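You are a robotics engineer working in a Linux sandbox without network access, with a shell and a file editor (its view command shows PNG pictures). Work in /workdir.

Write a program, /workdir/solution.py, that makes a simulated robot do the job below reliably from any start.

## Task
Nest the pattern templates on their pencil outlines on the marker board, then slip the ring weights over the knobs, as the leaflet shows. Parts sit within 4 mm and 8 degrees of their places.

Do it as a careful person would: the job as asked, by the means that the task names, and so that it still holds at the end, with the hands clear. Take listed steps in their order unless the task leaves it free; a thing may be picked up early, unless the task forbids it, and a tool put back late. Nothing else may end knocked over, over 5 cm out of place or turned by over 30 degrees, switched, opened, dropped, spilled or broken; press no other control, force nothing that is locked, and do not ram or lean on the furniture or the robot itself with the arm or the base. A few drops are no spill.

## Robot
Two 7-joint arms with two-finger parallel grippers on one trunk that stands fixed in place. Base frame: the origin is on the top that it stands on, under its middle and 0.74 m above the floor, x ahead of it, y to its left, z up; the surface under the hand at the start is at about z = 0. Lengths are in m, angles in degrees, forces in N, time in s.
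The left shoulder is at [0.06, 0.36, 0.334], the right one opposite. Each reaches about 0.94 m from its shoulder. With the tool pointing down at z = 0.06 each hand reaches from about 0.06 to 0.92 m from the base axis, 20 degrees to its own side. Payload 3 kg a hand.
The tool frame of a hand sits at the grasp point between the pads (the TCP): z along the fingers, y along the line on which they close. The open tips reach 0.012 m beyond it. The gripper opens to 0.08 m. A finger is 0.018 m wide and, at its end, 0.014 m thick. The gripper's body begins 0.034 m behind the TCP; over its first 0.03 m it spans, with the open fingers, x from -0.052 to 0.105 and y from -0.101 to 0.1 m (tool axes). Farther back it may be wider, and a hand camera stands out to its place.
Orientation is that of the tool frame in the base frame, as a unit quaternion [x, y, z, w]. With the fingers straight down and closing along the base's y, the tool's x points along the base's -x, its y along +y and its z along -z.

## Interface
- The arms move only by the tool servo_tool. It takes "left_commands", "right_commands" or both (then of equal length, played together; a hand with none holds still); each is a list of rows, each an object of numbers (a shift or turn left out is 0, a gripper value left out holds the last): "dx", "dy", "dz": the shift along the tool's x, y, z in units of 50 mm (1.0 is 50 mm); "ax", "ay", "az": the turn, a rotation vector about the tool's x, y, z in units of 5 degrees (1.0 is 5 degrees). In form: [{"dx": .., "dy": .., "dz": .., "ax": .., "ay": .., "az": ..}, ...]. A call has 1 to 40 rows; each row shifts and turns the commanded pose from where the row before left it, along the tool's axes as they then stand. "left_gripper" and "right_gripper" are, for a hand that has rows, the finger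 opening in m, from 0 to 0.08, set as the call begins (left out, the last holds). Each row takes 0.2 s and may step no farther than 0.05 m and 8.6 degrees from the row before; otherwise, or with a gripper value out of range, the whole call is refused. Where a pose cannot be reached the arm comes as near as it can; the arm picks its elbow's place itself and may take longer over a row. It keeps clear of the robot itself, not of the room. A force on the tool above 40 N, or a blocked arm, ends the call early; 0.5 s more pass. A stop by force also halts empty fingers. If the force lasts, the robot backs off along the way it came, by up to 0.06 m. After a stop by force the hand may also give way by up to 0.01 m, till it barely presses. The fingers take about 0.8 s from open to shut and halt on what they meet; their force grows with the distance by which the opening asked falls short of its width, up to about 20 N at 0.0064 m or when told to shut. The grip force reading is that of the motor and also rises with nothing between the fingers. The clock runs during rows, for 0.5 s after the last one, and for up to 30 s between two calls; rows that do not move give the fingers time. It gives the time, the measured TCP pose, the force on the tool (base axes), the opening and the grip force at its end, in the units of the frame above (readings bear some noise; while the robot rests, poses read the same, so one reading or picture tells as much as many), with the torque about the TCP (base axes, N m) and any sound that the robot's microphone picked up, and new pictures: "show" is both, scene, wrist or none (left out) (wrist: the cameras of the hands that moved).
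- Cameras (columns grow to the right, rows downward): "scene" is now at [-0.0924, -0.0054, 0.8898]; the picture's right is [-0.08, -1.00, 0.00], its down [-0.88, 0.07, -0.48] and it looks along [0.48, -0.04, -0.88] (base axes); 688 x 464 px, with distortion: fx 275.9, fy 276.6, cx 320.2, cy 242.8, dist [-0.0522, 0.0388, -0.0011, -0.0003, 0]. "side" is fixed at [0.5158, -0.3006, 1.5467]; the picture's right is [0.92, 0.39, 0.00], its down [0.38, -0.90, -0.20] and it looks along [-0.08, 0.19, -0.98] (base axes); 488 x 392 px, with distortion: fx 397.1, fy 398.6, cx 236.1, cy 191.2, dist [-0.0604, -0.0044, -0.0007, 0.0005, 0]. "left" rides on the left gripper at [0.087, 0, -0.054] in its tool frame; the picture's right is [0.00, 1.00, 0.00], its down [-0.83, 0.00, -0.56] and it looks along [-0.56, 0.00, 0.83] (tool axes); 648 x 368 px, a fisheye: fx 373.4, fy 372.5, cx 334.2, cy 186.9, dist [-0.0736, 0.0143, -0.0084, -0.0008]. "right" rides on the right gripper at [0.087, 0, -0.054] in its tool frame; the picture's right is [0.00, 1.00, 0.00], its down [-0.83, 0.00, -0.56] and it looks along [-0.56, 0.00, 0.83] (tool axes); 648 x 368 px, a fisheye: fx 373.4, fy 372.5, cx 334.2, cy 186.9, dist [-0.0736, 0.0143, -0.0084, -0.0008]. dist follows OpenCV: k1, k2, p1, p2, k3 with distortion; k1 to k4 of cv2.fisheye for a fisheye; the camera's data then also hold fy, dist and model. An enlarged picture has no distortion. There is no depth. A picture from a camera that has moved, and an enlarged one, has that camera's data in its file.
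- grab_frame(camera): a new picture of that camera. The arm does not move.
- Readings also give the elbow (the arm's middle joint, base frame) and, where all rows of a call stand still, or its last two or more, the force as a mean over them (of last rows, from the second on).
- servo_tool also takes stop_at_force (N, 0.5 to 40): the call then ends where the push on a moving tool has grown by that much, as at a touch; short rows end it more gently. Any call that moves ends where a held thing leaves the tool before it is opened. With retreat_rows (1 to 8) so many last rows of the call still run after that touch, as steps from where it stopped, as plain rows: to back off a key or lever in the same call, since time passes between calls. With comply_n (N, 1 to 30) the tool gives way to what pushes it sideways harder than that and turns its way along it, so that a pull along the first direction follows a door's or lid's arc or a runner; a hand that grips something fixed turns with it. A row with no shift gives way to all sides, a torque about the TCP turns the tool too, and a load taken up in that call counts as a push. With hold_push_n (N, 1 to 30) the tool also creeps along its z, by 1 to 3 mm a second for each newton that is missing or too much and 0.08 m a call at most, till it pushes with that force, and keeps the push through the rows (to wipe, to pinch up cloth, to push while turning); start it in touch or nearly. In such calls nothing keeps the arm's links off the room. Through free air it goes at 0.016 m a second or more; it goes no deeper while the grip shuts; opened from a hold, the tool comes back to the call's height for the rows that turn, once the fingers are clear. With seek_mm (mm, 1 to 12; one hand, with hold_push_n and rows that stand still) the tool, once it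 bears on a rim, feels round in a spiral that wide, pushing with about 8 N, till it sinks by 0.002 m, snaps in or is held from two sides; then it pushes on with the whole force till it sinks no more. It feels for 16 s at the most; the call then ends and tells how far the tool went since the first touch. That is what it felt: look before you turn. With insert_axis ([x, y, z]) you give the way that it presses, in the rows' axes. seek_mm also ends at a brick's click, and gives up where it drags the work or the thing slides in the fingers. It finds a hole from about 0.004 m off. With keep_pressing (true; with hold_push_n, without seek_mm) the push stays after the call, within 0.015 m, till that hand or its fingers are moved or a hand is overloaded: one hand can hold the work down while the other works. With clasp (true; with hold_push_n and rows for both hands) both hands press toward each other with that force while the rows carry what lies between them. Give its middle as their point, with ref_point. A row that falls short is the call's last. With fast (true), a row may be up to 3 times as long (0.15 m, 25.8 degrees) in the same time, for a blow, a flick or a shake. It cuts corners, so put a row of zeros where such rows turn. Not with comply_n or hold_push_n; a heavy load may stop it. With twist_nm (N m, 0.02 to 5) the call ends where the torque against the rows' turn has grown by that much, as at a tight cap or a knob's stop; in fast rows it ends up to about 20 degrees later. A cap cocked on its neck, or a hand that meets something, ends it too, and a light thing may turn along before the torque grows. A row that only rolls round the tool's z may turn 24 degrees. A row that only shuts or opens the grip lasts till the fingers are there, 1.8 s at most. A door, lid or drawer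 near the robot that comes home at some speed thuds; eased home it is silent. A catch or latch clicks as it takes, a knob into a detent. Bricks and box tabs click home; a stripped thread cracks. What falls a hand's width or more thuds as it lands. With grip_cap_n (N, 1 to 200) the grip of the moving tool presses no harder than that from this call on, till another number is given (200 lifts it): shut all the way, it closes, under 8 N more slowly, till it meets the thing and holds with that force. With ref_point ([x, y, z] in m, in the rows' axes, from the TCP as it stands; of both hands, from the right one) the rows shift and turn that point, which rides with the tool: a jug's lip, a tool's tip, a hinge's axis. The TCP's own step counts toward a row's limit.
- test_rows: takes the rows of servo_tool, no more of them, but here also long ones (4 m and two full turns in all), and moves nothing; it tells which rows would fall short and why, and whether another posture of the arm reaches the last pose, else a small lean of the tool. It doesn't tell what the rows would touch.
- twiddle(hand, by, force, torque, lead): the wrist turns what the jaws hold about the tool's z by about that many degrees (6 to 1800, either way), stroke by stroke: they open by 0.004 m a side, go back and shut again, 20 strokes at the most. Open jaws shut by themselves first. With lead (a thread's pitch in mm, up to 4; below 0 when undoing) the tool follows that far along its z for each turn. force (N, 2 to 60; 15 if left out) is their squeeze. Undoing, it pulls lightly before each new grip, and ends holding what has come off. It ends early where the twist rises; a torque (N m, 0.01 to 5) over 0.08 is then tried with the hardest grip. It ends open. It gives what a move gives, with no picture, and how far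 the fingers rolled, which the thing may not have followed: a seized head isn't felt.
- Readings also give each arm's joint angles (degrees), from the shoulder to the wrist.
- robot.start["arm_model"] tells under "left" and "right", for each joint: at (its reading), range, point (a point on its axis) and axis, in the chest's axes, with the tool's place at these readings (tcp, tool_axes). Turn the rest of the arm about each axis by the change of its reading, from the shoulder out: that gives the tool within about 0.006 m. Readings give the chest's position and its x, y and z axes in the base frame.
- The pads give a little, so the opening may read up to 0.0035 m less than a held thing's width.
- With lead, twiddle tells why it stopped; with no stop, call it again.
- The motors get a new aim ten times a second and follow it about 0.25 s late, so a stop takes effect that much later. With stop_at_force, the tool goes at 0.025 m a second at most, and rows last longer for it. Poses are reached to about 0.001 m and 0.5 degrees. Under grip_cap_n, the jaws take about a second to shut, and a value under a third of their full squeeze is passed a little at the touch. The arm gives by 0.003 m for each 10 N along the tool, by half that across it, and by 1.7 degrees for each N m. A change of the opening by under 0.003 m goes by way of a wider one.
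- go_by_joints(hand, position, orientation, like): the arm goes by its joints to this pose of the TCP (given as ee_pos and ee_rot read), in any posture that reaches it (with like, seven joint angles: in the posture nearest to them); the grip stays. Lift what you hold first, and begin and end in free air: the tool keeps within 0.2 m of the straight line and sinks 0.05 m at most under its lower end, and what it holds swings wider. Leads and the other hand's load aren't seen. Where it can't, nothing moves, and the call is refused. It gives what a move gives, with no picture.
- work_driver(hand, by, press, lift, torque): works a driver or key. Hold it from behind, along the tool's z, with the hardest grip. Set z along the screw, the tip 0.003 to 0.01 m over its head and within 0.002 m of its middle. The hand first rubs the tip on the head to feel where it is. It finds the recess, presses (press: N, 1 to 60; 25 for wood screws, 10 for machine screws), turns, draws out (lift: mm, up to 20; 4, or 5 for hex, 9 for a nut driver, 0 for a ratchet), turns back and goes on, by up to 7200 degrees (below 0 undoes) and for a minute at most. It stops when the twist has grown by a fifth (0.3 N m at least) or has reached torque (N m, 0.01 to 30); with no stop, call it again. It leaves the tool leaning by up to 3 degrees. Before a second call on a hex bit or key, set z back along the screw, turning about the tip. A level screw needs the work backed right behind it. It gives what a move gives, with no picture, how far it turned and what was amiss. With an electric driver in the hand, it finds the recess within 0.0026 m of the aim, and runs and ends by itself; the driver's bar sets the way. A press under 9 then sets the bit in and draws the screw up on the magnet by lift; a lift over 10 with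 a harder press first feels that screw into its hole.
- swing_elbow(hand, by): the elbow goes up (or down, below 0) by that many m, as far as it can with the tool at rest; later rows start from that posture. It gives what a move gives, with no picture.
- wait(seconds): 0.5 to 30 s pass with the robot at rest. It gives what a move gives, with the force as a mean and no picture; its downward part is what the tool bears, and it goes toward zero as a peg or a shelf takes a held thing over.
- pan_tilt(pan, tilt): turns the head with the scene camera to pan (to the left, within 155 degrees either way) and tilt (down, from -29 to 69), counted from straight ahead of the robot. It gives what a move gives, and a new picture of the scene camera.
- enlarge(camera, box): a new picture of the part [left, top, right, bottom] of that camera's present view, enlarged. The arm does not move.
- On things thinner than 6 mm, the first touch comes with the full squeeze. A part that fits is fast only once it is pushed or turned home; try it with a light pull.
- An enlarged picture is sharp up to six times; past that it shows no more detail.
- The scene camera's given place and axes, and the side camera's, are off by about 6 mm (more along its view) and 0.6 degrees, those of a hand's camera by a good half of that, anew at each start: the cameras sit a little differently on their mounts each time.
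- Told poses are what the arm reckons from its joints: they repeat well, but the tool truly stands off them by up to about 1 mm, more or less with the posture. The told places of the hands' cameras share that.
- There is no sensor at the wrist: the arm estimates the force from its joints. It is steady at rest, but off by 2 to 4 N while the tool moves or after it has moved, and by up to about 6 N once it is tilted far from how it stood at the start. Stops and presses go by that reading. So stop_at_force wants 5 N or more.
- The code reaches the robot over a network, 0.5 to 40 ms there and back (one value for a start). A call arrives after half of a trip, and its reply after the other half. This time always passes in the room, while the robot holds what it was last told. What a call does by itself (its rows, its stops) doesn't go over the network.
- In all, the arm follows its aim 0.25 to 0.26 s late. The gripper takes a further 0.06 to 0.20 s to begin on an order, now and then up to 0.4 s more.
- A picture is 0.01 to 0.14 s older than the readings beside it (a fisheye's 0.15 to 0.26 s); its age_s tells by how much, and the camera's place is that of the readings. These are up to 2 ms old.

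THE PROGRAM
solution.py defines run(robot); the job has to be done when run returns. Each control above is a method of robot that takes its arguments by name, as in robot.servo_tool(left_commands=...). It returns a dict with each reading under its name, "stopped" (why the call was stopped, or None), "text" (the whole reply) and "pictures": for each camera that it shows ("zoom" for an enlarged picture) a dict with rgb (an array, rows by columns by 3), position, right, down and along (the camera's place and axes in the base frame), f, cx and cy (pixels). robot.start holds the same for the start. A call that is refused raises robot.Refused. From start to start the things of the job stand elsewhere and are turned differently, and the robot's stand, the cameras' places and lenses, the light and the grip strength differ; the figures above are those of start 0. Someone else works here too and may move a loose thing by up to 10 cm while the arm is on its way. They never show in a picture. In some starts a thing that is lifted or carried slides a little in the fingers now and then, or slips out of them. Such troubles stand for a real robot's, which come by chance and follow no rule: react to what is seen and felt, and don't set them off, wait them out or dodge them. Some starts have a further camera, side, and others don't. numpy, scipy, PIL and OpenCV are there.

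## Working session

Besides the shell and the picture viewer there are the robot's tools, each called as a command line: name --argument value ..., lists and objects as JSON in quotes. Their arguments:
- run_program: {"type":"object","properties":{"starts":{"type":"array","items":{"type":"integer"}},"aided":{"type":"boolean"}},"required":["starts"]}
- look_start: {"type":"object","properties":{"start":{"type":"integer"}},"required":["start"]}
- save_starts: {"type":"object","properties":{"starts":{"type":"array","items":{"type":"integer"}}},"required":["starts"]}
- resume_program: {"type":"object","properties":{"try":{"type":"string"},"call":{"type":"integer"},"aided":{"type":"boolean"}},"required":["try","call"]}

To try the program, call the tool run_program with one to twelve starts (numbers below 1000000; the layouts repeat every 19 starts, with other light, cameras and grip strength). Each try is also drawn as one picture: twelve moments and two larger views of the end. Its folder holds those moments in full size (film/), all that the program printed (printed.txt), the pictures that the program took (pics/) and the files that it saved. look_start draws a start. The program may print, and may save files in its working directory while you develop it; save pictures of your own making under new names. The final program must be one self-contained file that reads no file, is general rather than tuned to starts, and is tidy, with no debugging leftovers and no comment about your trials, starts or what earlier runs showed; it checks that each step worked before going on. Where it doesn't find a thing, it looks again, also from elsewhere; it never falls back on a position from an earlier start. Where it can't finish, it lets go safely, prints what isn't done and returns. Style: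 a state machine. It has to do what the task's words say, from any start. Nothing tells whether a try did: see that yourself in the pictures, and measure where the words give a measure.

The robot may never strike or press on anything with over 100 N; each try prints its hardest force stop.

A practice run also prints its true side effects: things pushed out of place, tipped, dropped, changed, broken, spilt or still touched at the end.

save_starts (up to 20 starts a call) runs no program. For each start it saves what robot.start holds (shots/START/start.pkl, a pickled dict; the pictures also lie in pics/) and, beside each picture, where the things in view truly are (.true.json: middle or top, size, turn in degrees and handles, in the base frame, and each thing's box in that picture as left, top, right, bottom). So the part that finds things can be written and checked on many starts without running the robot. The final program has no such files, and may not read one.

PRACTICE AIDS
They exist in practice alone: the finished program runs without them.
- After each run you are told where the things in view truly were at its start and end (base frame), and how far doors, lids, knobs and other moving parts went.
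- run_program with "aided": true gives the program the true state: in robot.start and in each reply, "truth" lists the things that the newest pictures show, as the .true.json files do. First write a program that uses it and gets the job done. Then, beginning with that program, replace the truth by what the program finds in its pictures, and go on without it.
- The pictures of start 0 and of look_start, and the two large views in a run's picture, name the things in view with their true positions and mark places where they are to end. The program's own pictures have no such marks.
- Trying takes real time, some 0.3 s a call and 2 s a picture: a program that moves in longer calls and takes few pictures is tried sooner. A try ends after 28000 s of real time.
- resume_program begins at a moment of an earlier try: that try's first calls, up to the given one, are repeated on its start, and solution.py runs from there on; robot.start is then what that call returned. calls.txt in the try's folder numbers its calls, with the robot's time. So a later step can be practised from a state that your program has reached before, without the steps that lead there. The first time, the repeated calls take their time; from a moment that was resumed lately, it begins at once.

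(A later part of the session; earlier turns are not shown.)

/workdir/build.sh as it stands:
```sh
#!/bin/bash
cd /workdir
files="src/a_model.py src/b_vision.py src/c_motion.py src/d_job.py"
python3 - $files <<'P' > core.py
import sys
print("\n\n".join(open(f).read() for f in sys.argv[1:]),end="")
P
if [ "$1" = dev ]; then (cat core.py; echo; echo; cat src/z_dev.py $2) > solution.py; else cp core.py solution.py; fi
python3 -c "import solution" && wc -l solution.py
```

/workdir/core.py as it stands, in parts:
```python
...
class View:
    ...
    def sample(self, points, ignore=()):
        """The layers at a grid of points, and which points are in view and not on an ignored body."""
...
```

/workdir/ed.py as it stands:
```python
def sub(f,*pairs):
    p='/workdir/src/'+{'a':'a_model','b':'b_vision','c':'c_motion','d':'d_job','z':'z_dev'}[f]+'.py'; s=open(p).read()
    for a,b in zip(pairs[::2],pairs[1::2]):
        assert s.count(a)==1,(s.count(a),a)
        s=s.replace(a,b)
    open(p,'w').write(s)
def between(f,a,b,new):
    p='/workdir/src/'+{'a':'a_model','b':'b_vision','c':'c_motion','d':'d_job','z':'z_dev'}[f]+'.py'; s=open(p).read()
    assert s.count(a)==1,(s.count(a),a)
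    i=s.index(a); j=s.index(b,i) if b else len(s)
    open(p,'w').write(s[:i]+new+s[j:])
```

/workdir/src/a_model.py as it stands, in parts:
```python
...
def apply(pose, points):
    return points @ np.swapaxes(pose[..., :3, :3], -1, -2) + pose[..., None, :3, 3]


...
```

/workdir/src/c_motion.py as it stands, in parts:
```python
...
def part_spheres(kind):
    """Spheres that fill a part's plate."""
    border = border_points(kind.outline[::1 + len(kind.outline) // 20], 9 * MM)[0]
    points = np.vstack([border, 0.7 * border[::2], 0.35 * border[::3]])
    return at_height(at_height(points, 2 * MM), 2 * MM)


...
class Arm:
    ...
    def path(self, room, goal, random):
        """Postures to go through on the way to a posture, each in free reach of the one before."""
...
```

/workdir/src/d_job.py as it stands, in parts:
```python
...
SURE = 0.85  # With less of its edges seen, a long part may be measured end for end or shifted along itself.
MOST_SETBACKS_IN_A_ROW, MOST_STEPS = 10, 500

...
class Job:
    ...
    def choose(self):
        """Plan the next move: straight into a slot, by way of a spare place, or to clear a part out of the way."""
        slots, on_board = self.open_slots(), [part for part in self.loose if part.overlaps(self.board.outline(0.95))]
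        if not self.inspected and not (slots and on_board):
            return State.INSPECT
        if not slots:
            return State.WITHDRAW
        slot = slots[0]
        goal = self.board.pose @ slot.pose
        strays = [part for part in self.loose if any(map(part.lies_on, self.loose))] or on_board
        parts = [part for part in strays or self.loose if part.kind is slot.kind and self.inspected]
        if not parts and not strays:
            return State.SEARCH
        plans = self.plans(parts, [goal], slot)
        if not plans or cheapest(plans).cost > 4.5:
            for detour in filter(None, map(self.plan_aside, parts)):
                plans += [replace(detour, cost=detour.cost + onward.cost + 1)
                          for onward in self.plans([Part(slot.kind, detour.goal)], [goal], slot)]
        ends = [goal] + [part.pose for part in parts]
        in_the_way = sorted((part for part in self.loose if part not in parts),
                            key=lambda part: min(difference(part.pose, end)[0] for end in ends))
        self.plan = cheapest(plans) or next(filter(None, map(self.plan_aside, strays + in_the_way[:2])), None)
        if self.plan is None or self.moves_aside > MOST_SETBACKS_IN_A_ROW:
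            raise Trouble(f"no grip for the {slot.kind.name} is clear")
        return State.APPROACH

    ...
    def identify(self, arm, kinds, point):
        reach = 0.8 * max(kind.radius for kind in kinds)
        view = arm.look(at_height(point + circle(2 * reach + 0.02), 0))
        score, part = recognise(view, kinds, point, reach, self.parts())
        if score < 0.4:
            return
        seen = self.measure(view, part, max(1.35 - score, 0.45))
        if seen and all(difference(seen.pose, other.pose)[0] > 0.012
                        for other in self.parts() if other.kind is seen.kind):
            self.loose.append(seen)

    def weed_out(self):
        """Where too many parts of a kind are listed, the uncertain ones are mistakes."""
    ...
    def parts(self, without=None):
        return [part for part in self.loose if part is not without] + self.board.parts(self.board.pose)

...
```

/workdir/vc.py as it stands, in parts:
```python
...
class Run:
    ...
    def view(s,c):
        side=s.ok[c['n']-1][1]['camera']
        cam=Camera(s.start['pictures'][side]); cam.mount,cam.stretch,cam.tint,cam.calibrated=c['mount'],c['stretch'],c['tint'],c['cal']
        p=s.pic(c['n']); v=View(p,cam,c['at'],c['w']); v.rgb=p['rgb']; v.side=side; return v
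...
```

```bash
cd /workdir && cat > /tmp/e.py <<'E'
import sys; sys.path.insert(0,'/workdir')
from ed import *
sub('d','''                        for other in self.parts() if other.kind is seen.kind):
            self.loose.append(seen)
''','''                        for other in self.parts() if other.kind is seen.kind):
            in_view = view.sample(apply(seen.pose, part_spheres(seen.kind)[:, :3])[None])[1].mean()
            self.loose.append(replace(seen, certainty=min(seen.certainty, 0.3 + in_view)))
''',
'MOST_SETBACKS_IN_A_ROW, MOST_STEPS = 10, 500','MOST_SETBACKS_IN_A_ROW, MOST_MOVES_ASIDE_IN_A_ROW, MOST_STEPS = 10, 18, 600',
'self.moves_aside > MOST_SETBACKS_IN_A_ROW','self.moves_aside > MOST_MOVES_ASIDE_IN_A_ROW')
E
python3 /tmp/e.py && ./build.sh dev && awk 'length>120' src/[a-d]*.py; sed -n 60,215p src/a_model.py; cat src/z_dev.py | sed -n 1,107p | cut -c1-220
```

```text
2003 solution.py
def raised(pose, height):
    return flat_pose(0, 0, height) @ pose


def apply(pose, points):
    return points @ np.swapaxes(pose[..., :3, :3], -1, -2) + pose[..., None, :3, 3]


def at_height(points, z):
    return np.concatenate([points, np.full(np.shape(points)[:-1] + (1,), z)], -1)


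def yaw_of(pose):
    return np.arctan2(pose[1, 0] - pose[0, 1], pose[0, 0] + pose[1, 1])


def tilt_of(pose):
    return np.arccos(np.clip(pose[2, 2], -1, 1))


def difference(a, b):
    """The distance and the angle between two poses."""
    angle = np.arccos(np.clip((np.sum(a[:3, :3] * b[:3, :3]) - 1) / 2, -1, 1))
    return np.linalg.norm(a[:3, 3] - b[:3, 3]), angle


def unit(vectors):
    return vectors / np.maximum(np.linalg.norm(vectors, axis=-1, keepdims=True), 1e-12)


def ramp(value, zero, one):
    return np.clip((value - zero) / (one - zero), 0, 1)


def rectangle(half_x, half_y):
    return np.array([(half_x, half_y), (-half_x, half_y), (-half_x, -half_y), (half_x, -half_y)])


def circle(radius, count=24):
    angles = np.arange(count) * 2 * np.pi / count
    return radius * np.c_[np.cos(angles), np.sin(angles)]


def border_points(outline, spacing):
    """Points along a counter-clockwise outline, and the outward normals there."""
    points, normals = [], []
    for a, b in zip(outline, np.roll(outline, -1, 0)):
        count = max(1, round(np.linalg.norm(b - a) / spacing))
        points.append(a + (b - a) * (np.arange(count)[:, None] + 0.5) / count)
        normals.append(np.tile(unit(b - a)[::-1] * (1, -1), (count, 1)))
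    return np.vstack(points), np.vstack(normals)


def distance_outside(outline, points):
    """The distance of each point from an outline, negative inside it."""
    contour = (outline / MM).astype(np.float32)
    return -MM * np.array([cv2.pointPolygonTest(contour, (p[0] / MM, p[1] / MM), True) for p in points])


# --------------------------------------------------------------------------- the parts and the job

@dataclass(frozen=True, eq=False)
class Kind:
    """A kind of part. Its frame is on its underside, on the axis of the knob or bore."""
    name: str
    colour: str
    outline: np.ndarray
    grip_width: float = 14 * MM
    thickness: float = 4 * MM
    height: float = 30 * MM
    symmetry: int = 1
    slack: float = 20 * MM  # How much lower it may hang once it slides or tips in the fingers.

    @property
    def radius(self):
        return np.linalg.norm(self.outline, axis=1).max()

    def misfit(self, a, b):
        """How far apart the corners of the part lie in two poses, seen from above."""
        corners = at_height(self.outline, 0)
        return np.linalg.norm((apply(a, corners) - apply(b, corners))[:, :2], axis=1).max()


def millimetres(*points):
    return np.array(points, float) * MM


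FLAP = Kind("pocket flap", "tan", millimetres(
    (67.5, 29.5), (-67.5, 29.5), (-67.5, -1.3), (-38, -29.5), (38, -29.5), (67.5, -1.3)))
PLACKET = Kind("placket", "tan", millimetres((-85, 20), (-85, -20), (68, -20), (85, 0), (68, 20)))
VENT = Kind("vent gusset", "orange", millimetres((9, 26), (-18, 0), (9, -26)), grip_width=10 * MM)
DIAMOND = Kind("diamond gusset", "orange", circle(27 * MM, 4), symmetry=4)
CUFF = Kind("cuff", "blue", millimetres((90, 30), (-90, 30), (-90, -18), (-78, -30), (78, -30), (90, -18)))
TAB = Kind("sleeve tab", "blue", millimetres((57, 20), (-59, 20), (-42, 0), (-59, -20), (57, -20)))
ZIP = Kind("zip guard", "blue", millimetres(*(circle(1)[:13] * (45, 38) - (0, 8)), (-45, -30), (45, -30)))
RING = Kind("ring weight", "black", circle(20.6 * MM, 80), 42 * MM, 14 * MM, 14 * MM, symmetry=36, slack=0.0)
KINDS = (FLAP, PLACKET, VENT, DIAMOND, CUFF, TAB, ZIP, RING)

BOARD_OUTSIDE, BOARD_INSIDE = rectangle(0.1502, 0.1262), rectangle(0.1383, 0.1143)
PAPER_Z, FRAME_Z = 8.8 * MM, 13 * MM
TRAY_OUTSIDE, TRAY_FLOOR_Z, TRAY_RIM_Z, TRAY_RIM_WIDTH = rectangle(0.135, 0.160), 6 * MM, 12 * MM, 8 * MM
LEAFLET_FOOT, LEAFLET_HEIGHT, LEAFLET_SLOPE = rectangle(0.1, 0.21) + (0.1, 0), 0.265, 60 * DEG

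# The leaflet's steps: kind, x and y of the knob in mm and turn in degrees, the board's ruler at -y.
LEAFLET_STEPS = (
    ((FLAP, -68.5, -82.5, 180), (FLAP, 68.5, -82.5, 180)),
    ((VENT, -127, -52, 180), (VENT, 127, -52, 0), (DIAMOND, 0, -52, 0)),
    ((FLAP, -68.5, -21.5, 0), (FLAP, 68.5, -21.5, 0)),
    ((ZIP, 91, 40, 0), (CUFF, -46, 40, 0)),
    ((TAB, 79, 92, 0), (PLACKET, -51, 92, 0)),
    ((RING, -68.5, -82.5, 0), (RING, 68.5, -82.5, 0), (RING, -68.5, -21.5, 0), (RING, 68.5, -21.5, 0),
     (RING, -46, 40, 0)),
)


@dataclass(eq=False)
class Part:
    kind: Kind
    pose: np.ndarray
    certainty: float = 1.0

    def plate(self, z=None):
        return apply(self.pose, at_height(self.kind.outline, self.kind.thickness if z is None else z))

    def handle(self):
        """Points round the top and the foot of what the fingers hold: the knob, or the whole ring."""
        rim = circle(self.kind.grip_width / 2, 16)
        foot = 0 if self.kind is RING else self.kind.thickness
        return apply(self.pose, np.vstack([at_height(rim, self.kind.height), at_height(rim, foot)]))

    def surroundings(self, margin):
        return apply(self.pose, at_height(self.kind.outline + margin * unit(self.kind.outline), 0))

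    def overlaps(self, outline):
        own, other = self.plate()[:, :2], outline[:, :2]
        return any(distance_outside(a, border_points(b, 5 * MM)[0]).min() < -3 * MM
                   for a, b in ((own, other), (other, own)))

    def lies_on(self, other):
        return self.pose[2, 3] > other.pose[2, 3] + MM and self.overlaps(other.plate())


@dataclass(eq=False)
class Slot:
    """A place on the board and, once it is filled, the measured pose of its part; both in the board's frame."""
    kind: Kind
    pose: np.ndarray
    step: int
    seat: np.ndarray = None


def leaflet_slots():
    return [Slot(kind, flat_pose(x * MM, y * MM, PAPER_Z + FLAP.thickness * (kind is RING), turn * DEG), step)
            for step, entries in enumerate(LEAFLET_STEPS, 2) for kind, x, y, turn in entries]


# ---- DEV HOOKS
import pickle as _pickle, time as _time, traceback as _tb, builtins as _bi, sys as _sys
np.set_printoptions(precision=2, suppress=True, linewidth=200)
_D = dict(n=0, t0=_time.time(), rec=[], cases=[], t=0, log=None, save=True)
def _log(*a):
    _bi.print(f"[{_D['n']:3d} {_D['t']:5.0f}s r{_time.time()-_D['t0']:4.0f} c{_time.process_time():4.0f}]", *a, file=_D['log'], flush=True)
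def print(*a):
    _log('PRINT', *a); _bi.print(*a)
def _p6(T):
    return f"{T[:3,3]*1000} {np.degrees(Rotation.from_matrix(T[:3,:3]).as_euler('ZYX'))[::-1]}"
def _rel(a, b): return _p6(np.linalg.solve(a, b))
class _Spy:
    def __init__(s, robot): s.r = robot; s.start = robot.start; s.Refused = robot.Refused
    def __getattr__(s, name):
        def f(**k):
            try: r = getattr(s.r, name)(**k)
            except s.Refused as e:
                _D['rec'].append((name, k, str(e))); _log('REFUSED', name, e, *((np.array(k['position']) * 1000, np.round(k['like'])) if 'like' in k else ())); raise
            _D['n'] += 1; _D['t'] = r.get('t', _D['t'])
            _D['rec'].append((name, k, {a: ({c: {x: y for x, y in p.items() if x != 'rgb'} for c, p in b.items()} if a == 'pictures' else b) for a, b in r.items()}))
            ex = [l for l in r['text'].split('\n') if not l.startswith(('left_', 'right_', 'chest', 't:', 'head', 'left joints', 'right joints', 'truth', 'stops so', 'stopped'))]
            if name != 'enlarge' and (ex or r['stopped']): _log('   ', name, r['stopped'], ex)
            if name == 'go_by_joints':
                h = k['hand']; _log('    go', h, np.array(k['position']) * 1000, np.round(k['like']), 'dq', np.abs(np.array(r[h + '_joint angles']) - k['like']).max().round(1))
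            return r
        return f
_vi = View.__init__
def _vinit(s, picture, camera, at, w):
    _vi(s, picture, camera, at, w); s.n, s.w, s.cal = _D['n'], w, camera.calibrated
View.__init__ = _vinit
def _case(v, what, *a):
    _D['cases'].append(dict(what=what, at=v.tool[:3, 3], n=v.n, w=v.w, cal=v.cal, mount=v.camera.mount, stretch=v.camera.stretch, tint=v.camera.tint, state=_D.get('state'), args=a))
def _ps(parts): return [(p.kind.name, p.pose) for p in parts]
_sk = seek_part
def seek_part(view, part, spreads, others=()):
    _D['inseek'] = True; pose, sup = _sk(view, part, spreads, others); _D['inseek'] = False
    _case(view, 'seek', _ps([part])[0], spreads, _ps(others), pose, sup)
    _log(f'    SEEK v{view.n} sup {sup:.2f} d', _rel(part.pose, pose))
    return pose, sup
_tp = track_part
def track_part(view, part, spreads, reaches, others=()):
    pose, sup = _tp(view, part, spreads, reaches, others)
    if not _D.get('inseek'):
        _case(view, 'part', _ps([part])[0], spreads, reaches, _ps(others), pose, sup); _D.setdefault('sups', []).append(round(float(sup), 2))
        if spreads == GRIPPED: _log(f'    load v{view.n} sup {sup:.2f} d', _rel(part.pose, pose))
    return pose, sup
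_ms = Job.measure
def _meas(s, view, part, least):
    _D['sups'] = []; p = _ms(s, view, part, least)
    _log(f'    measure v{view.n} {part.kind.name}', _D['sups'][:2], f"face {_D.pop('face', -1):.2f}", max(_D['sups'][2:], default=''), 'NONE' if p is None else f'c {p.certainty:.2f} d ' + _rel(part.pose, p.pose) + ' at '
Job.measure = _meas
_bt = Board.track
def _btrack(s, view, pose, spreads, reaches, others=()):
    p, sup = _bt(s, view, pose, spreads, reaches, others)
    _case(view, 'board', pose, spreads, reaches, _ps(others), [x.seat for x in s.slots], p, sup)
    _log(f'    board v{view.n} sup {sup:.2f} d', _rel(pose, p))
    return p, sup
Board.track = _btrack
_bc = Board.calibrate
def _bcal(s, views, poses):
    p, e = _bc(s, views, poses); _log('    CAL', _p6(p), f'err {e*1000:.2f} mount', _p6(views[0].camera.mount), (views[0].camera.stretch - 1) * 100); return p, e
Board.calibrate = _bcal
_rg = recognise
def recognise(view, kinds, middle, radius, others=()):
    sc, p = _rg(view, kinds, middle, radius, others)
    _case(view, 'rec', [k.name for k in kinds], middle, radius, _ps(others))
    _log(f'    recognise v{view.n}', kinds[0].colour, middle * 1000, f'{sc:.2f}', p and (p.kind.name, _p6(p.pose))); return sc, p
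_sl = Job.sight_place
def _sload(s, v, part):
    g = _sl(s, v, part); _D['goal'] = g; _log('    LOAD vs goal', _rel(g, part.pose), f'misfit {part.kind.misfit(g, part.pose)*1000:.2f} w {s.plan.arm.width*1000:.1f} F', _D['rec'][-2][2][s.plan.arm.side + '_force'][2]);
Job.sight_place = _sload
_se = Job.settle
def _settle(s):
    n = _D['n']; r = _se(s); _log('    SETTLE', r, _D['n'] - n, _rel(_D['goal'], s.plan.arm.tool @ s.held), f'h {(s.plan.arm.tool @ s.held - s.plan.goal)[2, 3]*1000:.1f}'); return r
Job.settle = _settle
_fs = face_share
def face_share(*a):
    _D['face'] = r = _fs(*a); return r
_cs = Job.check_seat
def _cseat(s, view, board, slot, tol):
    _D['sups'] = []; ok = _cs(s, view, board, slot, tol)
    _log('    SEAT', slot.kind.name, _D['sups'], f"face {_D.pop('face', -1):.2f}", ok and (_rel(slot.pose, slot.seat) + f' misfit {slot.kind.misfit(slot.pose, slot.seat)*1000:.2f}')); return ok
Job.check_seat = _cseat
_ca = Arm.check_arrival
def _carr(s, reply, goal):
    _ca(s, reply, goal)
    if difference(s.tool, goal)[0] > 0.001 or difference(s.tool, goal)[1] > 0.6 * DEG: _log('    arrival', _rel(goal, s.tool))
Arm.check_arrival = _carr
def _wrap(st):
    f = getattr(Job, st.name.lower())
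    def g(s):
        _D['state'] = st.name; _log(st.name); r = f(s)
        if st is State.CHOOSE and r is State.APPROACH:
            p = s.plan; _log(f'  PLAN {p.part.kind.name} {p.arm.side} cost {p.cost:.2f} lean {np.degrees(np.arcsin(p.grip[2,0])):.0f}', 'from', p.part.pose[:3, 3] * 1000, 'to', p.goal[:2, 3] * 1000, 'slot' if p.slot else
        if st is State.SURVEY: _log('  board', _p6(s.board.pose), 'leaflet', _p6(s.room.leaflet), 'table', s.room.table_outline()[0] * 1000, len(s.room.trays))
        if st is State.FIND_PARTS: _log('  LOOSE', len(s.loose), sorted(p.kind.name[:4] for p in s.loose))
        return r
    setattr(Job, st.name.lower(), g)
for _s in State:
    if _s is not State.DONE: _wrap(_s)
def run(robot):
    _D['log'] = open('log.txt', 'w') if _D['save'] else _sys.stdout
    try: Job(_Spy(robot)).run()
    except Exception: print(_tb.format_exc())
    if _D['save']:
        st = dict(robot.start); st['pictures'] = {k: v for k, v in st['pictures'].items() if k in ('left', 'right')}
        _pickle.dump((st, _D['rec'], _D['cases']), open('rec.pkl', 'wb'))
```

run_program --starts '[20011,20002,20013,20014,20015,20016,20017,20018,20019,20020,20021,20022]'

```text
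start 20011: the program ran to its end; ended at 852 s after 566 calls; force stops 0; side effects: none; picture: runs/027_start20011/film.png
truly, at the start (base frame, m): marker board middle [0.331, -0.077, 0.007], turned 3.0 degrees; pocket flap template middle [0.593, 0.251, 0.015], turned -95.0 degrees; pocket flap template middle [0.275, 0.168, 0.021], turned 90.0 degrees; diamond gusset template middle [0.266, -0.554, 0.021], turned -12.0 degrees; vent gusset template middle [0.1, -0.47, 0.015], turned 30.0 degrees; vent gusset template middle [0.568, -0.438, 0.015], turned 88.0 degrees; pocket flap template middle [0.164, 0.227, 0.015], turned -97.0 degrees; pocket flap template middle [0.362, 0.168, 0.021], turned -90.0 degrees; cuff template middle [0.368, -0.372, 0.021], turned -90.0 degrees; zip guard template middle [0.368, -0.533, 0.021], turned -90.0 degrees; placket template middle [0.457, -0.368, 0.021], turned -90.0 degrees; sleeve tab template middle [0.457, -0.522, 0.021], turned -90.0 degrees; ring weight middle [0.453, 0.114, 0.013], turned -33.0 degrees; ring weight middle [0.585, 0.433, 0.007], turned 171.0 degrees; ring weight middle [0.298, 0.281, 0.013], turned 75.0 degrees; ring weight middle [0.445, 0.276, 0.013], turned 27.0 degrees
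truly, at the end (base frame, m): marker board middle [0.331, -0.077, 0.007], turned 3.0 degrees; pocket flap template middle [0.267, -0.162, 0.024], turned -177.0 degrees; pocket flap template middle [0.263, -0.101, 0.024], turned 3.0 degrees; diamond gusset template middle [0.333, -0.129, 0.024], turned 93.0 degrees; vent gusset template middle [0.456, -0.122, 0.024], turned 3.0 degrees; vent gusset template middle [0.211, -0.134, 0.024], turned -177.0 degrees; pocket flap template middle [0.4, -0.095, 0.024], turned 3.0 degrees; pocket flap template middle [0.403, -0.156, 0.024], turned -177.0 degrees; cuff template middle [0.283, -0.039, 0.024], turned 3.0 degrees; zip guard template middle [0.419, -0.032, 0.024], turned 3.0 degrees; placket template middle [0.275, 0.013, 0.024], turned 3.0 degrees; sleeve tab template middle [0.403, 0.019, 0.024], turned 3.0 degrees; ring weight middle [0.282, -0.039, 0.02], turned -91.0 degrees; ring weight middle [0.263, -0.1, 0.02], turned 131.0 degrees; ring weight middle [0.4, -0.094, 0.02], turned 37.0 degrees; ring weight middle [0.267, -0.162, 0.02], turned 10.0 degrees
SET_DOWN: the diamond gusset has shifted in the fingers
APPROACH: the diamond gusset is not where it was
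CARRY: the right arm did not finish its move (stopped (right hand): the held thing left the tool; the commanded pose is now the measured one)
GRASP: the ring weight is not in the fingers
All parts are in place.

start 20002: the program ran to its end; ended at 722 s after 469 calls; force stops 0; side effects: none; picture: runs/027_start20002/film.png
truly, at the start (base frame, m): marker board middle [0.365, -0.093, 0.007], turned -89.0 degrees; pocket flap template middle [0.275, 0.322, 0.021], turned -90.0 degrees; pocket flap template middle [0.275, 0.168, 0.021], turned 90.0 degrees; diamond gusset template middle [0.408, -0.542, 0.021], turned -175.0 degrees; vent gusset template middle [0.139, -0.453, 0.015], turned 91.0 degrees; vent gusset template middle [0.166, -0.3, 0.015], turned 23.0 degrees; pocket flap template middle [0.362, 0.322, 0.021], turned 90.0 degrees; pocket flap template middle [0.156, 0.221, 0.015], turned 88.0 degrees; cuff template middle [0.368, -0.372, 0.021], turned -90.0 degrees; zip guard template middle [0.613, -0.404, 0.015], turned 30.0 degrees; placket template middle [0.457, -0.368, 0.021], turned -90.0 degrees; sleeve tab template middle [0.315, -0.642, 0.015], turned 171.0 degrees; ring weight middle [0.597, 0.204, 0.007], turned 127.0 degrees; ring weight middle [0.441, 0.189, 0.013], turned -1.0 degrees; ring weight middle [0.371, 0.472, 0.007], turned 81.0 degrees; ring weight middle [0.149, 0.055, 0.007], turned 157.0 degrees
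truly, at the end (base frame, m): marker board middle [0.365, -0.093, 0.007], turned -89.0 degrees; pocket flap template middle [0.343, -0.025, 0.024], turned -89.0 degrees; pocket flap template middle [0.282, -0.027, 0.024], turned 91.0 degrees; diamond gusset template middle [0.313, -0.095, 0.024], turned -89.0 degrees; vent gusset template middle [0.311, 0.028, 0.024], turned 91.0 degrees; vent gusset template middle [0.315, -0.217, 0.024], turned -89.0 degrees; pocket flap template middle [0.284, -0.163, 0.024], turned 91.0 degrees; pocket flap template middle [0.344, -0.162, 0.024], turned -89.0 degrees; cuff template middle [0.405, -0.048, 0.024], turned -89.0 degrees; zip guard template middle [0.407, -0.184, 0.024], turned -89.0 degrees; placket template middle [0.457, -0.041, 0.024], turned -89.0 degrees; sleeve tab template middle [0.458, -0.169, 0.024], turned -89.0 degrees; ring weight middle [0.284, -0.164, 0.02], turned 59.0 degrees; ring weight middle [0.281, -0.028, 0.02], turned -30.0 degrees; ring weight middle [0.405, -0.048, 0.02], turned 116.0 degrees; ring weight middle [0.342, -0.025, 0.02], turned 117.0 degrees
GRASP: the fingers do not get round the ring weight
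All parts are in place.

start 20013: the program ran to its end; ended at 702 s after 455 calls; force stops 0; side effects: none; picture: runs/027_start20013/film.png
truly, at the start (base frame, m): marker board middle [0.345, 0.106, 0.007], turned -93.0 degrees; pocket flap template middle [0.275, 0.522, 0.021], turned -90.0 degrees; pocket flap template middle [0.275, 0.368, 0.021], turned 90.0 degrees; diamond gusset template middle [0.333, -0.101, 0.021], turned 8.0 degrees; vent gusset template middle [0.34, -0.312, 0.021], turned 44.0 degrees; vent gusset template middle [0.119, -0.115, 0.015], turned -75.0 degrees; pocket flap template middle [0.362, 0.522, 0.021], turned 90.0 degrees; pocket flap template middle [0.362, 0.368, 0.021], turned -90.0 degrees; cuff template middle [0.638, -0.231, 0.015], turned -102.0 degrees; zip guard template middle [0.075, -0.234, 0.015], turned 34.0 degrees; placket template middle [0.258, -0.165, 0.021], turned 91.0 degrees; sleeve tab template middle [0.457, -0.322, 0.021], turned -90.0 degrees; ring weight middle [0.428, 0.652, 0.007], turned -123.0 degrees; ring weight middle [0.447, 0.442, 0.013], turned 156.0 degrees; ring weight middle [0.549, 0.543, 0.007], turned 145.0 degrees; ring weight middle [0.59, 0.443, 0.007], turned -89.0 degrees
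truly, at the end (base frame, m): marker board middle [0.345, 0.106, 0.007], turned -93.0 degrees; pocket flap template middle [0.327, 0.175, 0.024], turned -93.0 degrees; pocket flap template middle [0.32, 0.039, 0.024], turned -93.0 degrees; diamond gusset template middle [0.292, 0.109, 0.024], turned -2.0 degrees; vent gusset template middle [0.298, 0.231, 0.024], turned 88.0 degrees; vent gusset template middle [0.288, -0.014, 0.024], turned -92.0 degrees; pocket flap template middle [0.265, 0.178, 0.024], turned 88.0 degrees; pocket flap template middle [0.26, 0.041, 0.024], turned 88.0 degrees; cuff template middle [0.387, 0.151, 0.024], turned -92.0 degrees; zip guard template middle [0.381, 0.014, 0.024], turned -92.0 degrees; placket template middle [0.439, 0.154, 0.024], turned -93.0 degrees; sleeve tab template middle [0.433, 0.026, 0.024], turned -92.0 degrees; ring weight middle [0.387, 0.152, 0.02], turned -85.0 degrees; ring weight middle [0.259, 0.041, 0.02], turned 94.0 degrees; ring weight middle [0.326, 0.176, 0.02], turned 93.0 degrees; ring weight middle [0.32, 0.039, 0.02], turned -151.0 degrees
All parts are in place.

start 20014: the program ran to its end; ended at 727 s after 482 calls; force stops 0; side effects: none; picture: runs/027_start20014/film.png
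truly, at the start (base frame, m): marker board middle [0.337, 0.166, 0.007], turned -92.0 degrees; pocket flap template middle [0.225, 0.572, 0.021], turned -90.0 degrees; pocket flap template middle [0.087, 0.54, 0.015], turned -87.0 degrees; diamond gusset template middle [0.11, -0.066, 0.015], turned 143.0 degrees; vent gusset template middle [0.198, -0.181, 0.021], turned -50.0 degrees; vent gusset template middle [0.525, -0.376, 0.015], turned 111.0 degrees; pocket flap template middle [0.312, 0.572, 0.021], turned 90.0 degrees; pocket flap template middle [0.388, 0.449, 0.021], turned 89.0 degrees; cuff template middle [0.318, -0.122, 0.021], turned -90.0 degrees; zip guard template middle [0.314, -0.297, 0.021], turned 176.0 degrees; placket template middle [0.407, -0.118, 0.021], turned -90.0 degrees; sleeve tab template middle [0.407, -0.272, 0.021], turned -90.0 degrees; ring weight middle [0.574, 0.575, 0.007], turned -25.0 degrees; ring weight middle [0.361, 0.721, 0.007], turned -140.0 degrees; ring weight middle [0.232, 0.4, 0.013], turned 130.0 degrees; ring weight middle [0.508, 0.464, 0.007], turned 169.0 degrees
truly, at the end (base frame, m): marker board middle [0.337, 0.166, 0.007], turned -92.0 degrees; pocket flap template middle [0.318, 0.235, 0.024], turned -92.0 degrees; pocket flap template middle [0.314, 0.099, 0.024], turned -92.0 degrees; diamond gusset template middle [0.286, 0.168, 0.024], turned 88.0 degrees; vent gusset template middle [0.281, 0.046, 0.024], turned -92.0 degrees; vent gusset template middle [0.289, 0.29, 0.024], turned 88.0 degrees; pocket flap template middle [0.252, 0.1, 0.024], turned 88.0 degrees; pocket flap template middle [0.257, 0.237, 0.024], turned 88.0 degrees; cuff template middle [0.379, 0.211, 0.024],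 turned -92.0 degrees; zip guard template middle [0.374, 0.073, 0.024], turned -92.0 degrees; placket template middle [0.431, 0.214, 0.024], turned -92.0 degrees; sleeve tab template middle [0.426, 0.086, 0.024], turned -92.0 degrees; ring weight middle [0.252, 0.101, 0.02], turned 163.0 degrees; ring weight middle [0.314, 0.098, 0.02], turned -82.0 degrees; ring weight middle [0.319, 0.236, 0.02], turned 118.0 degrees; ring weight middle [0.257, 0.238, 0.02], turned 77.0 degrees
APPROACH: the vent gusset is not where it was
All parts are in place.

start 20015: the program ran to its end; ended at 662 s after 434 calls; force stops 0; side effects: none; picture: runs/027_start20015/film.png
truly, at the start (base frame, m): marker board middle [0.361, -0.087, 0.007], turned -89.0 degrees; pocket flap template middle [0.275, 0.322, 0.021], turned -90.0 degrees; pocket flap template middle [0.336, 0.146, 0.021], turned 34.0 degrees; diamond gusset template middle [0.175, -0.197, 0.015], turned 177.0 degrees; vent gusset template middle [0.372, -0.651, 0.015], turned -11.0 degrees; vent gusset template middle [0.211, -0.591, 0.015], turned -134.0 degrees; pocket flap template middle [0.362, 0.322, 0.021], turned 90.0 degrees; pocket flap template middle [0.179, 0.002, 0.015], turned 89.0 degrees; cuff template middle [0.368, -0.372, 0.021], turned -90.0 degrees; zip guard template middle [0.558, -0.413, 0.015], turned 85.0 degrees; placket template middle [0.457, -0.368, 0.021], turned -90.0 degrees; sleeve tab template middle [0.571, -0.559, 0.015], turned 79.0 degrees; ring weight middle [0.165, 0.219, 0.007], turned -34.0 degrees; ring weight middle [0.605, 0.413, 0.007], turned -13.0 degrees; ring weight middle [0.513, 0.442, 0.007], turned 92.0 degrees; ring weight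 middle [0.462, 0.182, 0.013], turned 60.0 degrees
truly, at the end (base frame, m): marker board middle [0.361, -0.087, 0.007], turned -89.0 degrees; pocket flap template middle [0.341, -0.155, 0.024], turned -88.0 degrees; pocket flap template middle [0.277, -0.02, 0.024], turned 91.0 degrees; diamond gusset template middle [0.309, -0.088, 0.024], turned 92.0 degrees; vent gusset template middle [0.307, 0.034, 0.024], turned 92.0 degrees; vent gusset template middle [0.313, -0.21, 0.024], turned -88.0 degrees; pocket flap template middle [0.339, -0.018, 0.024], turned -89.0 degrees; pocket flap template middle [0.281, -0.157, 0.024], turned 92.0 degrees; cuff template middle [0.401, -0.04, 0.024], turned -89.0 degrees; zip guard template middle [0.404, -0.176, 0.024], turned -89.0 degrees; placket template middle [0.452, -0.033, 0.024], turned -89.0 degrees; sleeve tab template middle [0.455, -0.161, 0.024], turned -88.0 degrees; ring weight middle [0.4, -0.041, 0.02], turned -3.0 degrees; ring weight middle [0.28, -0.156, 0.02], turned -31.0 degrees; ring weight middle [0.342, -0.155, 0.02], turned 4.0 degrees; ring weight middle [0.277, -0.02, 0.02], turned 11.0 degrees
All parts are in place.

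start 20016: the program ran to its end; ended at 824 s after 537 calls; force stops 0; side effects: none; picture: runs/027_start20016/film.png
truly, at the start (base frame, m): marker board middle [0.296, 0.154, 0.007], turned -90.0 degrees; pocket flap template middle [0.043, 0.52, 0.015], turned 56.0 degrees; pocket flap template middle [0.225, 0.418, 0.021], turned 90.0 degrees; diamond gusset template middle [0.271, -0.294, 0.021], turned 173.0 degrees; vent gusset template middle [0.245, -0.06, 0.021], turned -119.0 degrees; vent gusset template middle [0.391, -0.246, 0.021], turned -74.0 degrees; pocket flap template middle [0.574, 0.555, 0.015], turned -48.0 degrees; pocket flap template middle [0.312, 0.418, 0.021], turned -90.0 degrees; cuff template middle [0.318, -0.122, 0.021], turned -90.0 degrees; zip guard template middle [0.548, -0.205, 0.015], turned 92.0 degrees; placket template middle [0.407, -0.118, 0.021], turned -90.0 degrees; sleeve tab template middle [0.407, -0.365, 0.015], turned 179.0 degrees; ring weight middle [0.423, 0.467, 0.013], turned -157.0 degrees; ring weight middle [0.254, 0.533, 0.013], turned 52.0 degrees; ring weight middle [0.35, 0.706, 0.007], turned -102.0 degrees; ring weight middle [0.403, 0.381, 0.013], turned -90.0 degrees
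truly, at the end (base frame, m): marker board middle [0.296, 0.154, 0.007], turned -90.0 degrees; pocket flap template middle [0.274, 0.085, 0.024], turned -89.0 degrees; pocket flap template middle [0.213, 0.221, 0.024], turned 90.0 degrees; diamond gusset template middle [0.244, 0.153, 0.024], turned -178.0 degrees; vent gusset template middle [0.243, 0.275, 0.024], turned 91.0 degrees; vent gusset template middle [0.245, 0.031, 0.024], turned -89.0 degrees; pocket flap template middle [0.214, 0.084, 0.024], turned 91.0 degrees; pocket flap template middle [0.274, 0.222, 0.024], turned -90.0 degrees; cuff template middle [0.335, 0.2, 0.024], turned -90.0 degrees; zip guard template middle [0.336, 0.063, 0.024], turned -91.0 degrees; placket template middle [0.387, 0.205, 0.024], turned -90.0 degrees; sleeve tab template middle [0.388, 0.077, 0.024], turned -90.0 degrees; ring weight middle [0.214, 0.084, 0.02], turned 164.0 degrees; ring weight middle [0.214, 0.221, 0.02], turned -27.0 degrees; ring weight middle [0.274, 0.085, 0.02], turned -62.0 degrees; ring weight middle [0.273, 0.223, 0.02], turned 50.0 degrees
APPROACH: the sleeve tab is not where it was
GRASP: the left arm did not finish its move (stopped in row 8 (left hand): the held thing left the tool; the commanded pose is now the measured one)
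All parts are in place.

start 20017: the program ran to its end; ended at 750 s after 560 calls; force stops 0; side effects: none; picture: runs/027_start20017/film.png
truly, at the start (base frame, m): marker board middle [0.342, -0.09, 0.007], turned -90.0 degrees; pocket flap template middle [0.266, 0.319, 0.021], turned -89.0 degrees; pocket flap template middle [0.268, 0.165, 0.021], turned 91.0 degrees; diamond gusset template middle [0.387, -0.352, 0.021], turned 78.0 degrees; vent gusset template middle [0.283, -0.287, 0.021], turned -60.0 degrees; vent gusset template middle [0.208, -0.637, 0.015], turned 121.0 degrees; pocket flap template middle [0.352, 0.321, 0.021], turned 91.0 degrees; pocket flap template middle [0.355, 0.167, 0.021], turned -89.0 degrees; cuff template middle [0.174, -0.47, 0.015], turned 109.0 degrees; zip guard template middle [0.316, -0.512, 0.021], turned -142.0 degrees; placket template middle [0.457, -0.368, 0.021], turned -90.0 degrees; sleeve tab template middle [0.457, -0.522, 0.021], turned -90.0 degrees; ring weight middle [0.568, 0.237, 0.007], turned -76.0 degrees; ring weight middle [0.541, 0.374, 0.007], turned -57.0 degrees; ring weight middle [0.456, 0.151, 0.013], turned -145.0 degrees; ring weight middle [0.601, 0.14, 0.007], turned -19.0 degrees
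truly, at the end (base frame, m): marker board middle [0.342, -0.09, 0.007], turned -90.0 degrees; pocket flap template middle [0.266, 0.319, 0.021], turned -89.0 degrees; pocket flap template middle [0.26, -0.021, 0.024], turned 90.0 degrees; diamond gusset template middle [0.368, -0.24, 0.02], turned 161.0 degrees; vent gusset template middle [0.291, 0.032, 0.024], turned 90.0 degrees; vent gusset template middle [0.288, -0.212, 0.024], turned -90.0 degrees; pocket flap template middle [0.352, 0.321, 0.021], turned 91.0 degrees; pocket flap template middle [0.259, -0.159, 0.024], turned 90.0 degrees; cuff template middle [0.174, -0.47, 0.015], turned 109.0 degrees; zip guard template middle [0.316, -0.512, 0.021], turned -142.0 degrees; placket template middle [0.457, -0.368, 0.021], turned -90.0 degrees; sleeve tab template middle [0.457, -0.522, 0.021], turned -90.0 degrees; ring weight middle [0.568, 0.237, 0.007], turned -76.0 degrees; ring weight middle [0.541, 0.374, 0.007], turned -57.0 degrees; ring weight middle [0.456, 0.151, 0.013], turned -145.0 degrees; ring weight middle [0.601, 0.14, 0.007], turned -19.0 degrees
APPROACH: the diamond gusset is not where it was
CARRY: the right arm did not finish its move (stopped (right hand): the held thing left the tool; the commanded pose is now the measured one)
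SEARCH: no diamond gusset is to be seen
SEARCH: no diamond gusset is to be seen
SEARCH: no diamond gusset is to be seen
Not done: diamond gusset (step 3), pocket flap (step 4), pocket flap (step 4), zip guard (step 5), cuff (step 5), sleeve tab (step 6), placket (step 6), ring weight (step 7), ring weight (step 7), ring weight (step 7), ring weight (step 7), ring weight (step 7)

start 20018: the program ran to its end; ended at 686 s after 461 calls; force stops 0; side effects: none; picture: runs/027_start20018/film.png
truly, at the start (base frame, m): marker board middle [0.25, 0.155, 0.007], turned -7.0 degrees; pocket flap template middle [0.225, 0.572, 0.021], turned -90.0 degrees; pocket flap template middle [0.276, 0.406, 0.021], turned -3.0 degrees; diamond gusset template middle [0.23, -0.07, 0.021], turned -70.0 degrees; vent gusset template middle [0.497, -0.092, 0.015], turned 51.0 degrees; vent gusset template middle [0.428, -0.391, 0.015], turned -103.0 degrees; pocket flap template middle [0.327, 0.709, 0.015], turned 176.0 degrees; pocket flap template middle [0.095, 0.528, 0.015], turned 66.0 degrees; cuff template middle [0.318, -0.122, 0.021], turned -90.0 degrees; zip guard template middle [0.05, -0.115, 0.015], turned -83.0 degrees; placket template middle [0.407, -0.118, 0.021], turned -90.0 degrees; sleeve tab template middle [0.493, -0.207, 0.015], turned 110.0 degrees; ring weight middle [0.573, 0.487, 0.007], turned -167.0 degrees; ring weight middle [0.495, 0.447, 0.007], turned 100.0 degrees; ring weight middle [0.389, 0.578, 0.013], turned 180.0 degrees; ring weight middle [0.297, 0.508, 0.013], turned 94.0 degrees
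truly, at the end (base frame, m): marker board middle [0.25, 0.155, 0.007], turned -7.0 degrees; pocket flap template middle [0.172, 0.081, 0.024], turned 173.0 degrees; pocket flap template middle [0.18, 0.141, 0.024], turned -7.0 degrees; diamond gusset template middle [0.244, 0.103, 0.024], turned -97.0 degrees; vent gusset template middle [0.365, 0.089, 0.024], turned -6.0 degrees; vent gusset template middle [0.123, 0.117, 0.024], turned 173.0 degrees; pocket flap template middle [0.307, 0.065, 0.024], turned 173.0 degrees; pocket flap template middle [0.315, 0.126, 0.024], turned -7.0 degrees; cuff template middle [0.209, 0.199, 0.024], turned -7.0 degrees; zip guard template middle [0.345, 0.184, 0.024], turned -7.0 degrees; placket template middle [0.21, 0.252, 0.024], turned -7.0 degrees; sleeve tab template middle [0.337, 0.237, 0.024], turned -6.0 degrees; ring weight middle [0.209, 0.198, 0.02], turned 16.0 degrees; ring weight middle [0.308, 0.064, 0.02], turned 23.0 degrees; ring weight middle [0.172, 0.081, 0.02], turned 113.0 degrees; ring weight middle [0.18, 0.142, 0.02], turned 7.0 degrees
APPROACH: the vent gusset is not where it was
All parts are in place.

start 20019: the program ran to its end; ended at 866 s after 568 calls; force stops 0; side effects: none; picture: runs/027_start20019/film.png
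truly, at the start (base frame, m): marker board middle [0.382, -0.096, 0.007], turned -90.0 degrees; pocket flap template middle [0.275, 0.322, 0.021], turned -90.0 degrees; pocket flap template middle [0.275, 0.168, 0.021], turned 90.0 degrees; diamond gusset template middle [0.28, -0.32, 0.021], turned -70.0 degrees; vent gusset template middle [0.144, -0.218, 0.015], turned 128.0 degrees; vent gusset template middle [0.466, -0.542, 0.021], turned -101.0 degrees; pocket flap template middle [0.405, 0.323, 0.021], turned 174.0 degrees; pocket flap template middle [0.351, 0.161, 0.021], turned 89.0 degrees; cuff template middle [0.368, -0.372, 0.021], turned -90.0 degrees; zip guard template middle [0.179, -0.561, 0.015], turned 125.0 degrees; placket template middle [0.457, -0.368, 0.021], turned -90.0 degrees; sleeve tab template middle [0.171, -0.418, 0.015], turned -84.0 degrees; ring weight middle [0.624, 0.205, 0.007], turned 165.0 degrees; ring weight middle [0.281, 0.465, 0.007], turned 97.0 degrees; ring weight middle [0.551, 0.208, 0.007], turned -89.0 degrees; ring weight middle [0.582, 0.274, 0.007], turned -26.0 degrees
truly, at the end (base frame, m): marker board middle [0.382, -0.096, 0.007], turned -90.0 degrees; pocket flap template middle [0.361, -0.166, 0.024], turned -90.0 degrees; pocket flap template middle [0.36, -0.028, 0.024], turned -90.0 degrees; diamond gusset template middle [0.33, -0.097, 0.024], turned 1.0 degrees; vent gusset template middle [0.33, -0.219, 0.024], turned -89.0 degrees; vent gusset template middle [0.329, 0.026, 0.024], turned 91.0 degrees; pocket flap template middle [0.299, -0.166, 0.024], turned 91.0 degrees; pocket flap template middle [0.3, -0.029, 0.024], turned 90.0 degrees; cuff template middle [0.421, -0.05, 0.024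], turned -89.0 degrees; zip guard template middle [0.422, -0.187, 0.024], turned -90.0 degrees; placket template middle [0.474, -0.045, 0.024], turned -89.0 degrees; sleeve tab template middle [0.474, -0.174, 0.024], turned -89.0 degrees; ring weight middle [0.361, -0.166, 0.02], turned -14.0 degrees; ring weight middle [0.421, -0.05, 0.02], turned 117.0 degrees; ring weight middle [0.299, -0.167, 0.02], turned -109.0 degrees; ring weight middle [0.299, -0.029, 0.02], turned -72.0 degrees
CARRY: the left arm did not finish its move (stopped (left hand): the held thing left the tool; the commanded pose is now the measured one)
GRASP: the left arm did not finish its move (stopped in row 8 (left hand): the held thing left the tool; the commanded pose is now the measured one)
SET_DOWN: the ring weight has shifted in the fingers
All parts are in place.

start 20020: the program ran to its end; ended at 903 s after 587 calls; force stops 0; side effects: none; picture: runs/027_start20020/film.png
truly, at the start (base frame, m): marker board middle [0.353, -0.095, 0.007], turned -87.0 degrees; pocket flap template middle [0.262, 0.33, 0.021], turned -91.0 degrees; pocket flap template middle [0.259, 0.176, 0.021], turned 89.0 degrees; diamond gusset template middle [0.284, -0.497, 0.021], turned 170.0 degrees; vent gusset template middle [0.123, -0.466, 0.015], turned -155.0 degrees; vent gusset template middle [0.341, -0.661, 0.015], turned 96.0 degrees; pocket flap template middle [0.349, 0.328, 0.021], turned 89.0 degrees; pocket flap template middle [0.346, 0.174, 0.021], turned -91.0 degrees; cuff template middle [0.368, -0.372, 0.021], turned -90.0 degrees; zip guard template middle [0.368, -0.533, 0.021], turned -90.0 degrees; placket template middle [0.457, -0.368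, 0.021], turned -90.0 degrees; sleeve tab template middle [0.573, -0.566, 0.015], turned -52.0 degrees; ring weight middle [0.596, 0.426, 0.007], turned -6.0 degrees; ring weight middle [0.654, 0.217, 0.007], turned 171.0 degrees; ring weight middle [0.317, 0.478, 0.007], turned 16.0 degrees; ring weight middle [0.428, 0.308, 0.013], turned -89.0 degrees
truly, at the end (base frame, m): marker board middle [0.353, -0.095, 0.007], turned -87.0 degrees; pocket flap template middle [0.336, -0.164, 0.024], turned -87.0 degrees; pocket flap template middle [0.268, -0.03, 0.024], turned 93.0 degrees; diamond gusset template middle [0.302, -0.097, 0.024], turned -87.0 degrees; vent gusset template middle [0.308, -0.22, 0.024], turned -88.0 degrees; vent gusset template middle [0.297, 0.025, 0.024], turned 94.0 degrees; pocket flap template middle [0.33, -0.027, 0.024], turned -87.0 degrees; pocket flap template middle [0.275, -0.168, 0.024], turned 92.0 degrees; cuff template middle [0.391, -0.047, 0.024], turned -87.0 degrees; zip guard template middle [0.398, -0.184, 0.024], turned -87.0 degrees; placket template middle [0.443, -0.04, 0.024], turned -87.0 degrees; sleeve tab template middle [0.449, -0.168, 0.024], turned -87.0 degrees; ring weight middle [0.275, -0.168, 0.02], turned -101.0 degrees; ring weight middle [0.329, -0.027, 0.02], turned 16.0 degrees; ring weight middle [0.336, -0.164, 0.02], turned 68.0 degrees; ring weight middle [0.267, -0.03, 0.02], turned -127.0 degrees
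GRASP: the vent gusset is not in the fingers
CARRY: the pocket flap is not in the fingers
GRASP: the pocket flap is not in the fingers
SET_DOWN: the ring weight has shifted in the fingers
All parts are in place.

start 20021: the program ran to its end; ended at 712 s after 472 calls; force stops 0; side effects: none; picture: runs/027_start20021/film.png
truly, at the start (base frame, m): marker board middle [0.365, -0.093, 0.007], turned -89.0 degrees; pocket flap template middle [0.275, 0.322, 0.021], turned -90.0 degrees; pocket flap template middle [0.275, 0.168, 0.021], turned 90.0 degrees; diamond gusset template middle [0.408, -0.542, 0.021], turned -175.0 degrees; vent gusset template middle [0.139, -0.453, 0.015], turned 91.0 degrees; vent gusset template middle [0.166, -0.3, 0.015], turned 23.0 degrees; pocket flap template middle [0.362, 0.322, 0.021], turned 90.0 degrees; pocket flap template middle [0.156, 0.221, 0.015], turned 88.0 degrees; cuff template middle [0.368, -0.372, 0.021], turned -90.0 degrees; zip guard template middle [0.613, -0.404, 0.015], turned 30.0 degrees; placket template middle [0.457, -0.368, 0.021], turned -90.0 degrees; sleeve tab template middle [0.315, -0.642, 0.015], turned 171.0 degrees; ring weight middle [0.597, 0.204, 0.007], turned 127.0 degrees; ring weight middle [0.441, 0.189, 0.013], turned -1.0 degrees; ring weight middle [0.371, 0.472, 0.007], turned 81.0 degrees; ring weight middle [0.149, 0.055, 0.007], turned 157.0 degrees
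truly, at the end (base frame, m): marker board middle [0.365, -0.093, 0.007], turned -89.0 degrees; pocket flap template middle [0.343, -0.025, 0.024], turned -89.0 degrees; pocket flap template middle [0.282, -0.026, 0.024], turned 91.0 degrees; diamond gusset template middle [0.313, -0.094, 0.024], turned -88.0 degrees; vent gusset template middle [0.312, 0.028, 0.024], turned 92.0 degrees; vent gusset template middle [0.315, -0.216, 0.024], turned -89.0 degrees; pocket flap template middle [0.284, -0.163, 0.024], turned 91.0 degrees; pocket flap template middle [0.344, -0.162, 0.024], turned -89.0 degrees; cuff template middle [0.405, -0.047, 0.024], turned -89.0 degrees; zip guard template middle [0.406, -0.183, 0.024], turned -89.0 degrees; placket template middle [0.456, -0.04, 0.024], turned -89.0 degrees; sleeve tab template middle [0.458, -0.169, 0.024], turned -89.0 degrees; ring weight middle [0.284, -0.163, 0.02], turned 59.0 degrees; ring weight middle [0.282, -0.026, 0.02], turned -30.0 degrees; ring weight middle [0.405, -0.047, 0.02], turned 112.0 degrees; ring weight middle [0.342, -0.025, 0.02], turned 117.0 degrees
APPROACH: the pocket flap is not where it was
All parts are in place.

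start 20022: the program ran to its end; ended at 792 s after 523 calls; force stops 0; side effects: none; picture: runs/027_start20022/film.png
truly, at the start (base frame, m): marker board middle [0.37, -0.087, 0.007], turned -89.0 degrees; pocket flap template middle [0.274, 0.352, 0.021], turned -98.0 degrees; pocket flap template middle [0.254, 0.199, 0.021], turned 82.0 degrees; diamond gusset template middle [0.203, -0.569, 0.015], turned -123.0 degrees; vent gusset template middle [0.269, -0.372, 0.021], turned -123.0 degrees; vent gusset template middle [0.174, -0.452, 0.015], turned -140.0 degrees; pocket flap template middle [0.36, 0.34, 0.021], turned 82.0 degrees; pocket flap template middle [0.34, 0.188, 0.021], turned -98.0 degrees; cuff template middle [0.146, -0.161, 0.015], turned 90.0 degrees; zip guard template middle [0.389, -0.53, 0.021], turned 95.0 degrees; placket template middle [0.403, -0.323, 0.021], turned 7.0 degrees; sleeve tab template middle [0.5, -0.645, 0.015], turned -16.0 degrees; ring weight middle [0.44, 0.322, 0.013], turned 93.0 degrees; ring weight middle [0.653, 0.266, 0.007], turned 92.0 degrees; ring weight middle [0.444, 0.154, 0.013], turned 49.0 degrees; ring weight middle [0.552, 0.18, 0.007], turned -92.0 degrees
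truly, at the end (base frame, m): marker board middle [0.37, -0.087, 0.007], turned -89.0 degrees; pocket flap template middle [0.349, -0.157, 0.024], turned -89.0 degrees; pocket flap template middle [0.348, -0.019, 0.024], turned -89.0 degrees; diamond gusset template middle [0.318, -0.088, 0.024], turned -89.0 degrees; vent gusset template middle [0.316, 0.035, 0.024], turned 91.0 degrees; vent gusset template middle [0.32, -0.21, 0.024], turned -90.0 degrees; pocket flap template middle [0.288, -0.156, 0.024], turned 91.0 degrees; pocket flap template middle [0.287, -0.02, 0.024], turned 90.0 degrees; cuff template middle [0.41, -0.04, 0.024], turned -89.0 degrees; zip guard template middle [0.411, -0.177, 0.024], turned -90.0 degrees; placket template middle [0.462, -0.035, 0.024], turned -90.0 degrees; sleeve tab template middle [0.463, -0.164, 0.024], turned -89.0 degrees; ring weight middle [0.409, -0.04, 0.02], turned 85.0 degrees; ring weight middle [0.287, -0.02, 0.02], turned 73.0 degrees; ring weight middle [0.348, -0.019, 0.02], turned 30.0 degrees; ring weight middle [0.288, -0.156, 0.02], turned 178.0 degrees
SET_DOWN: the vent gusset does not go into its place
APPROACH: the ring weight is not where it was
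All parts are in place.
```

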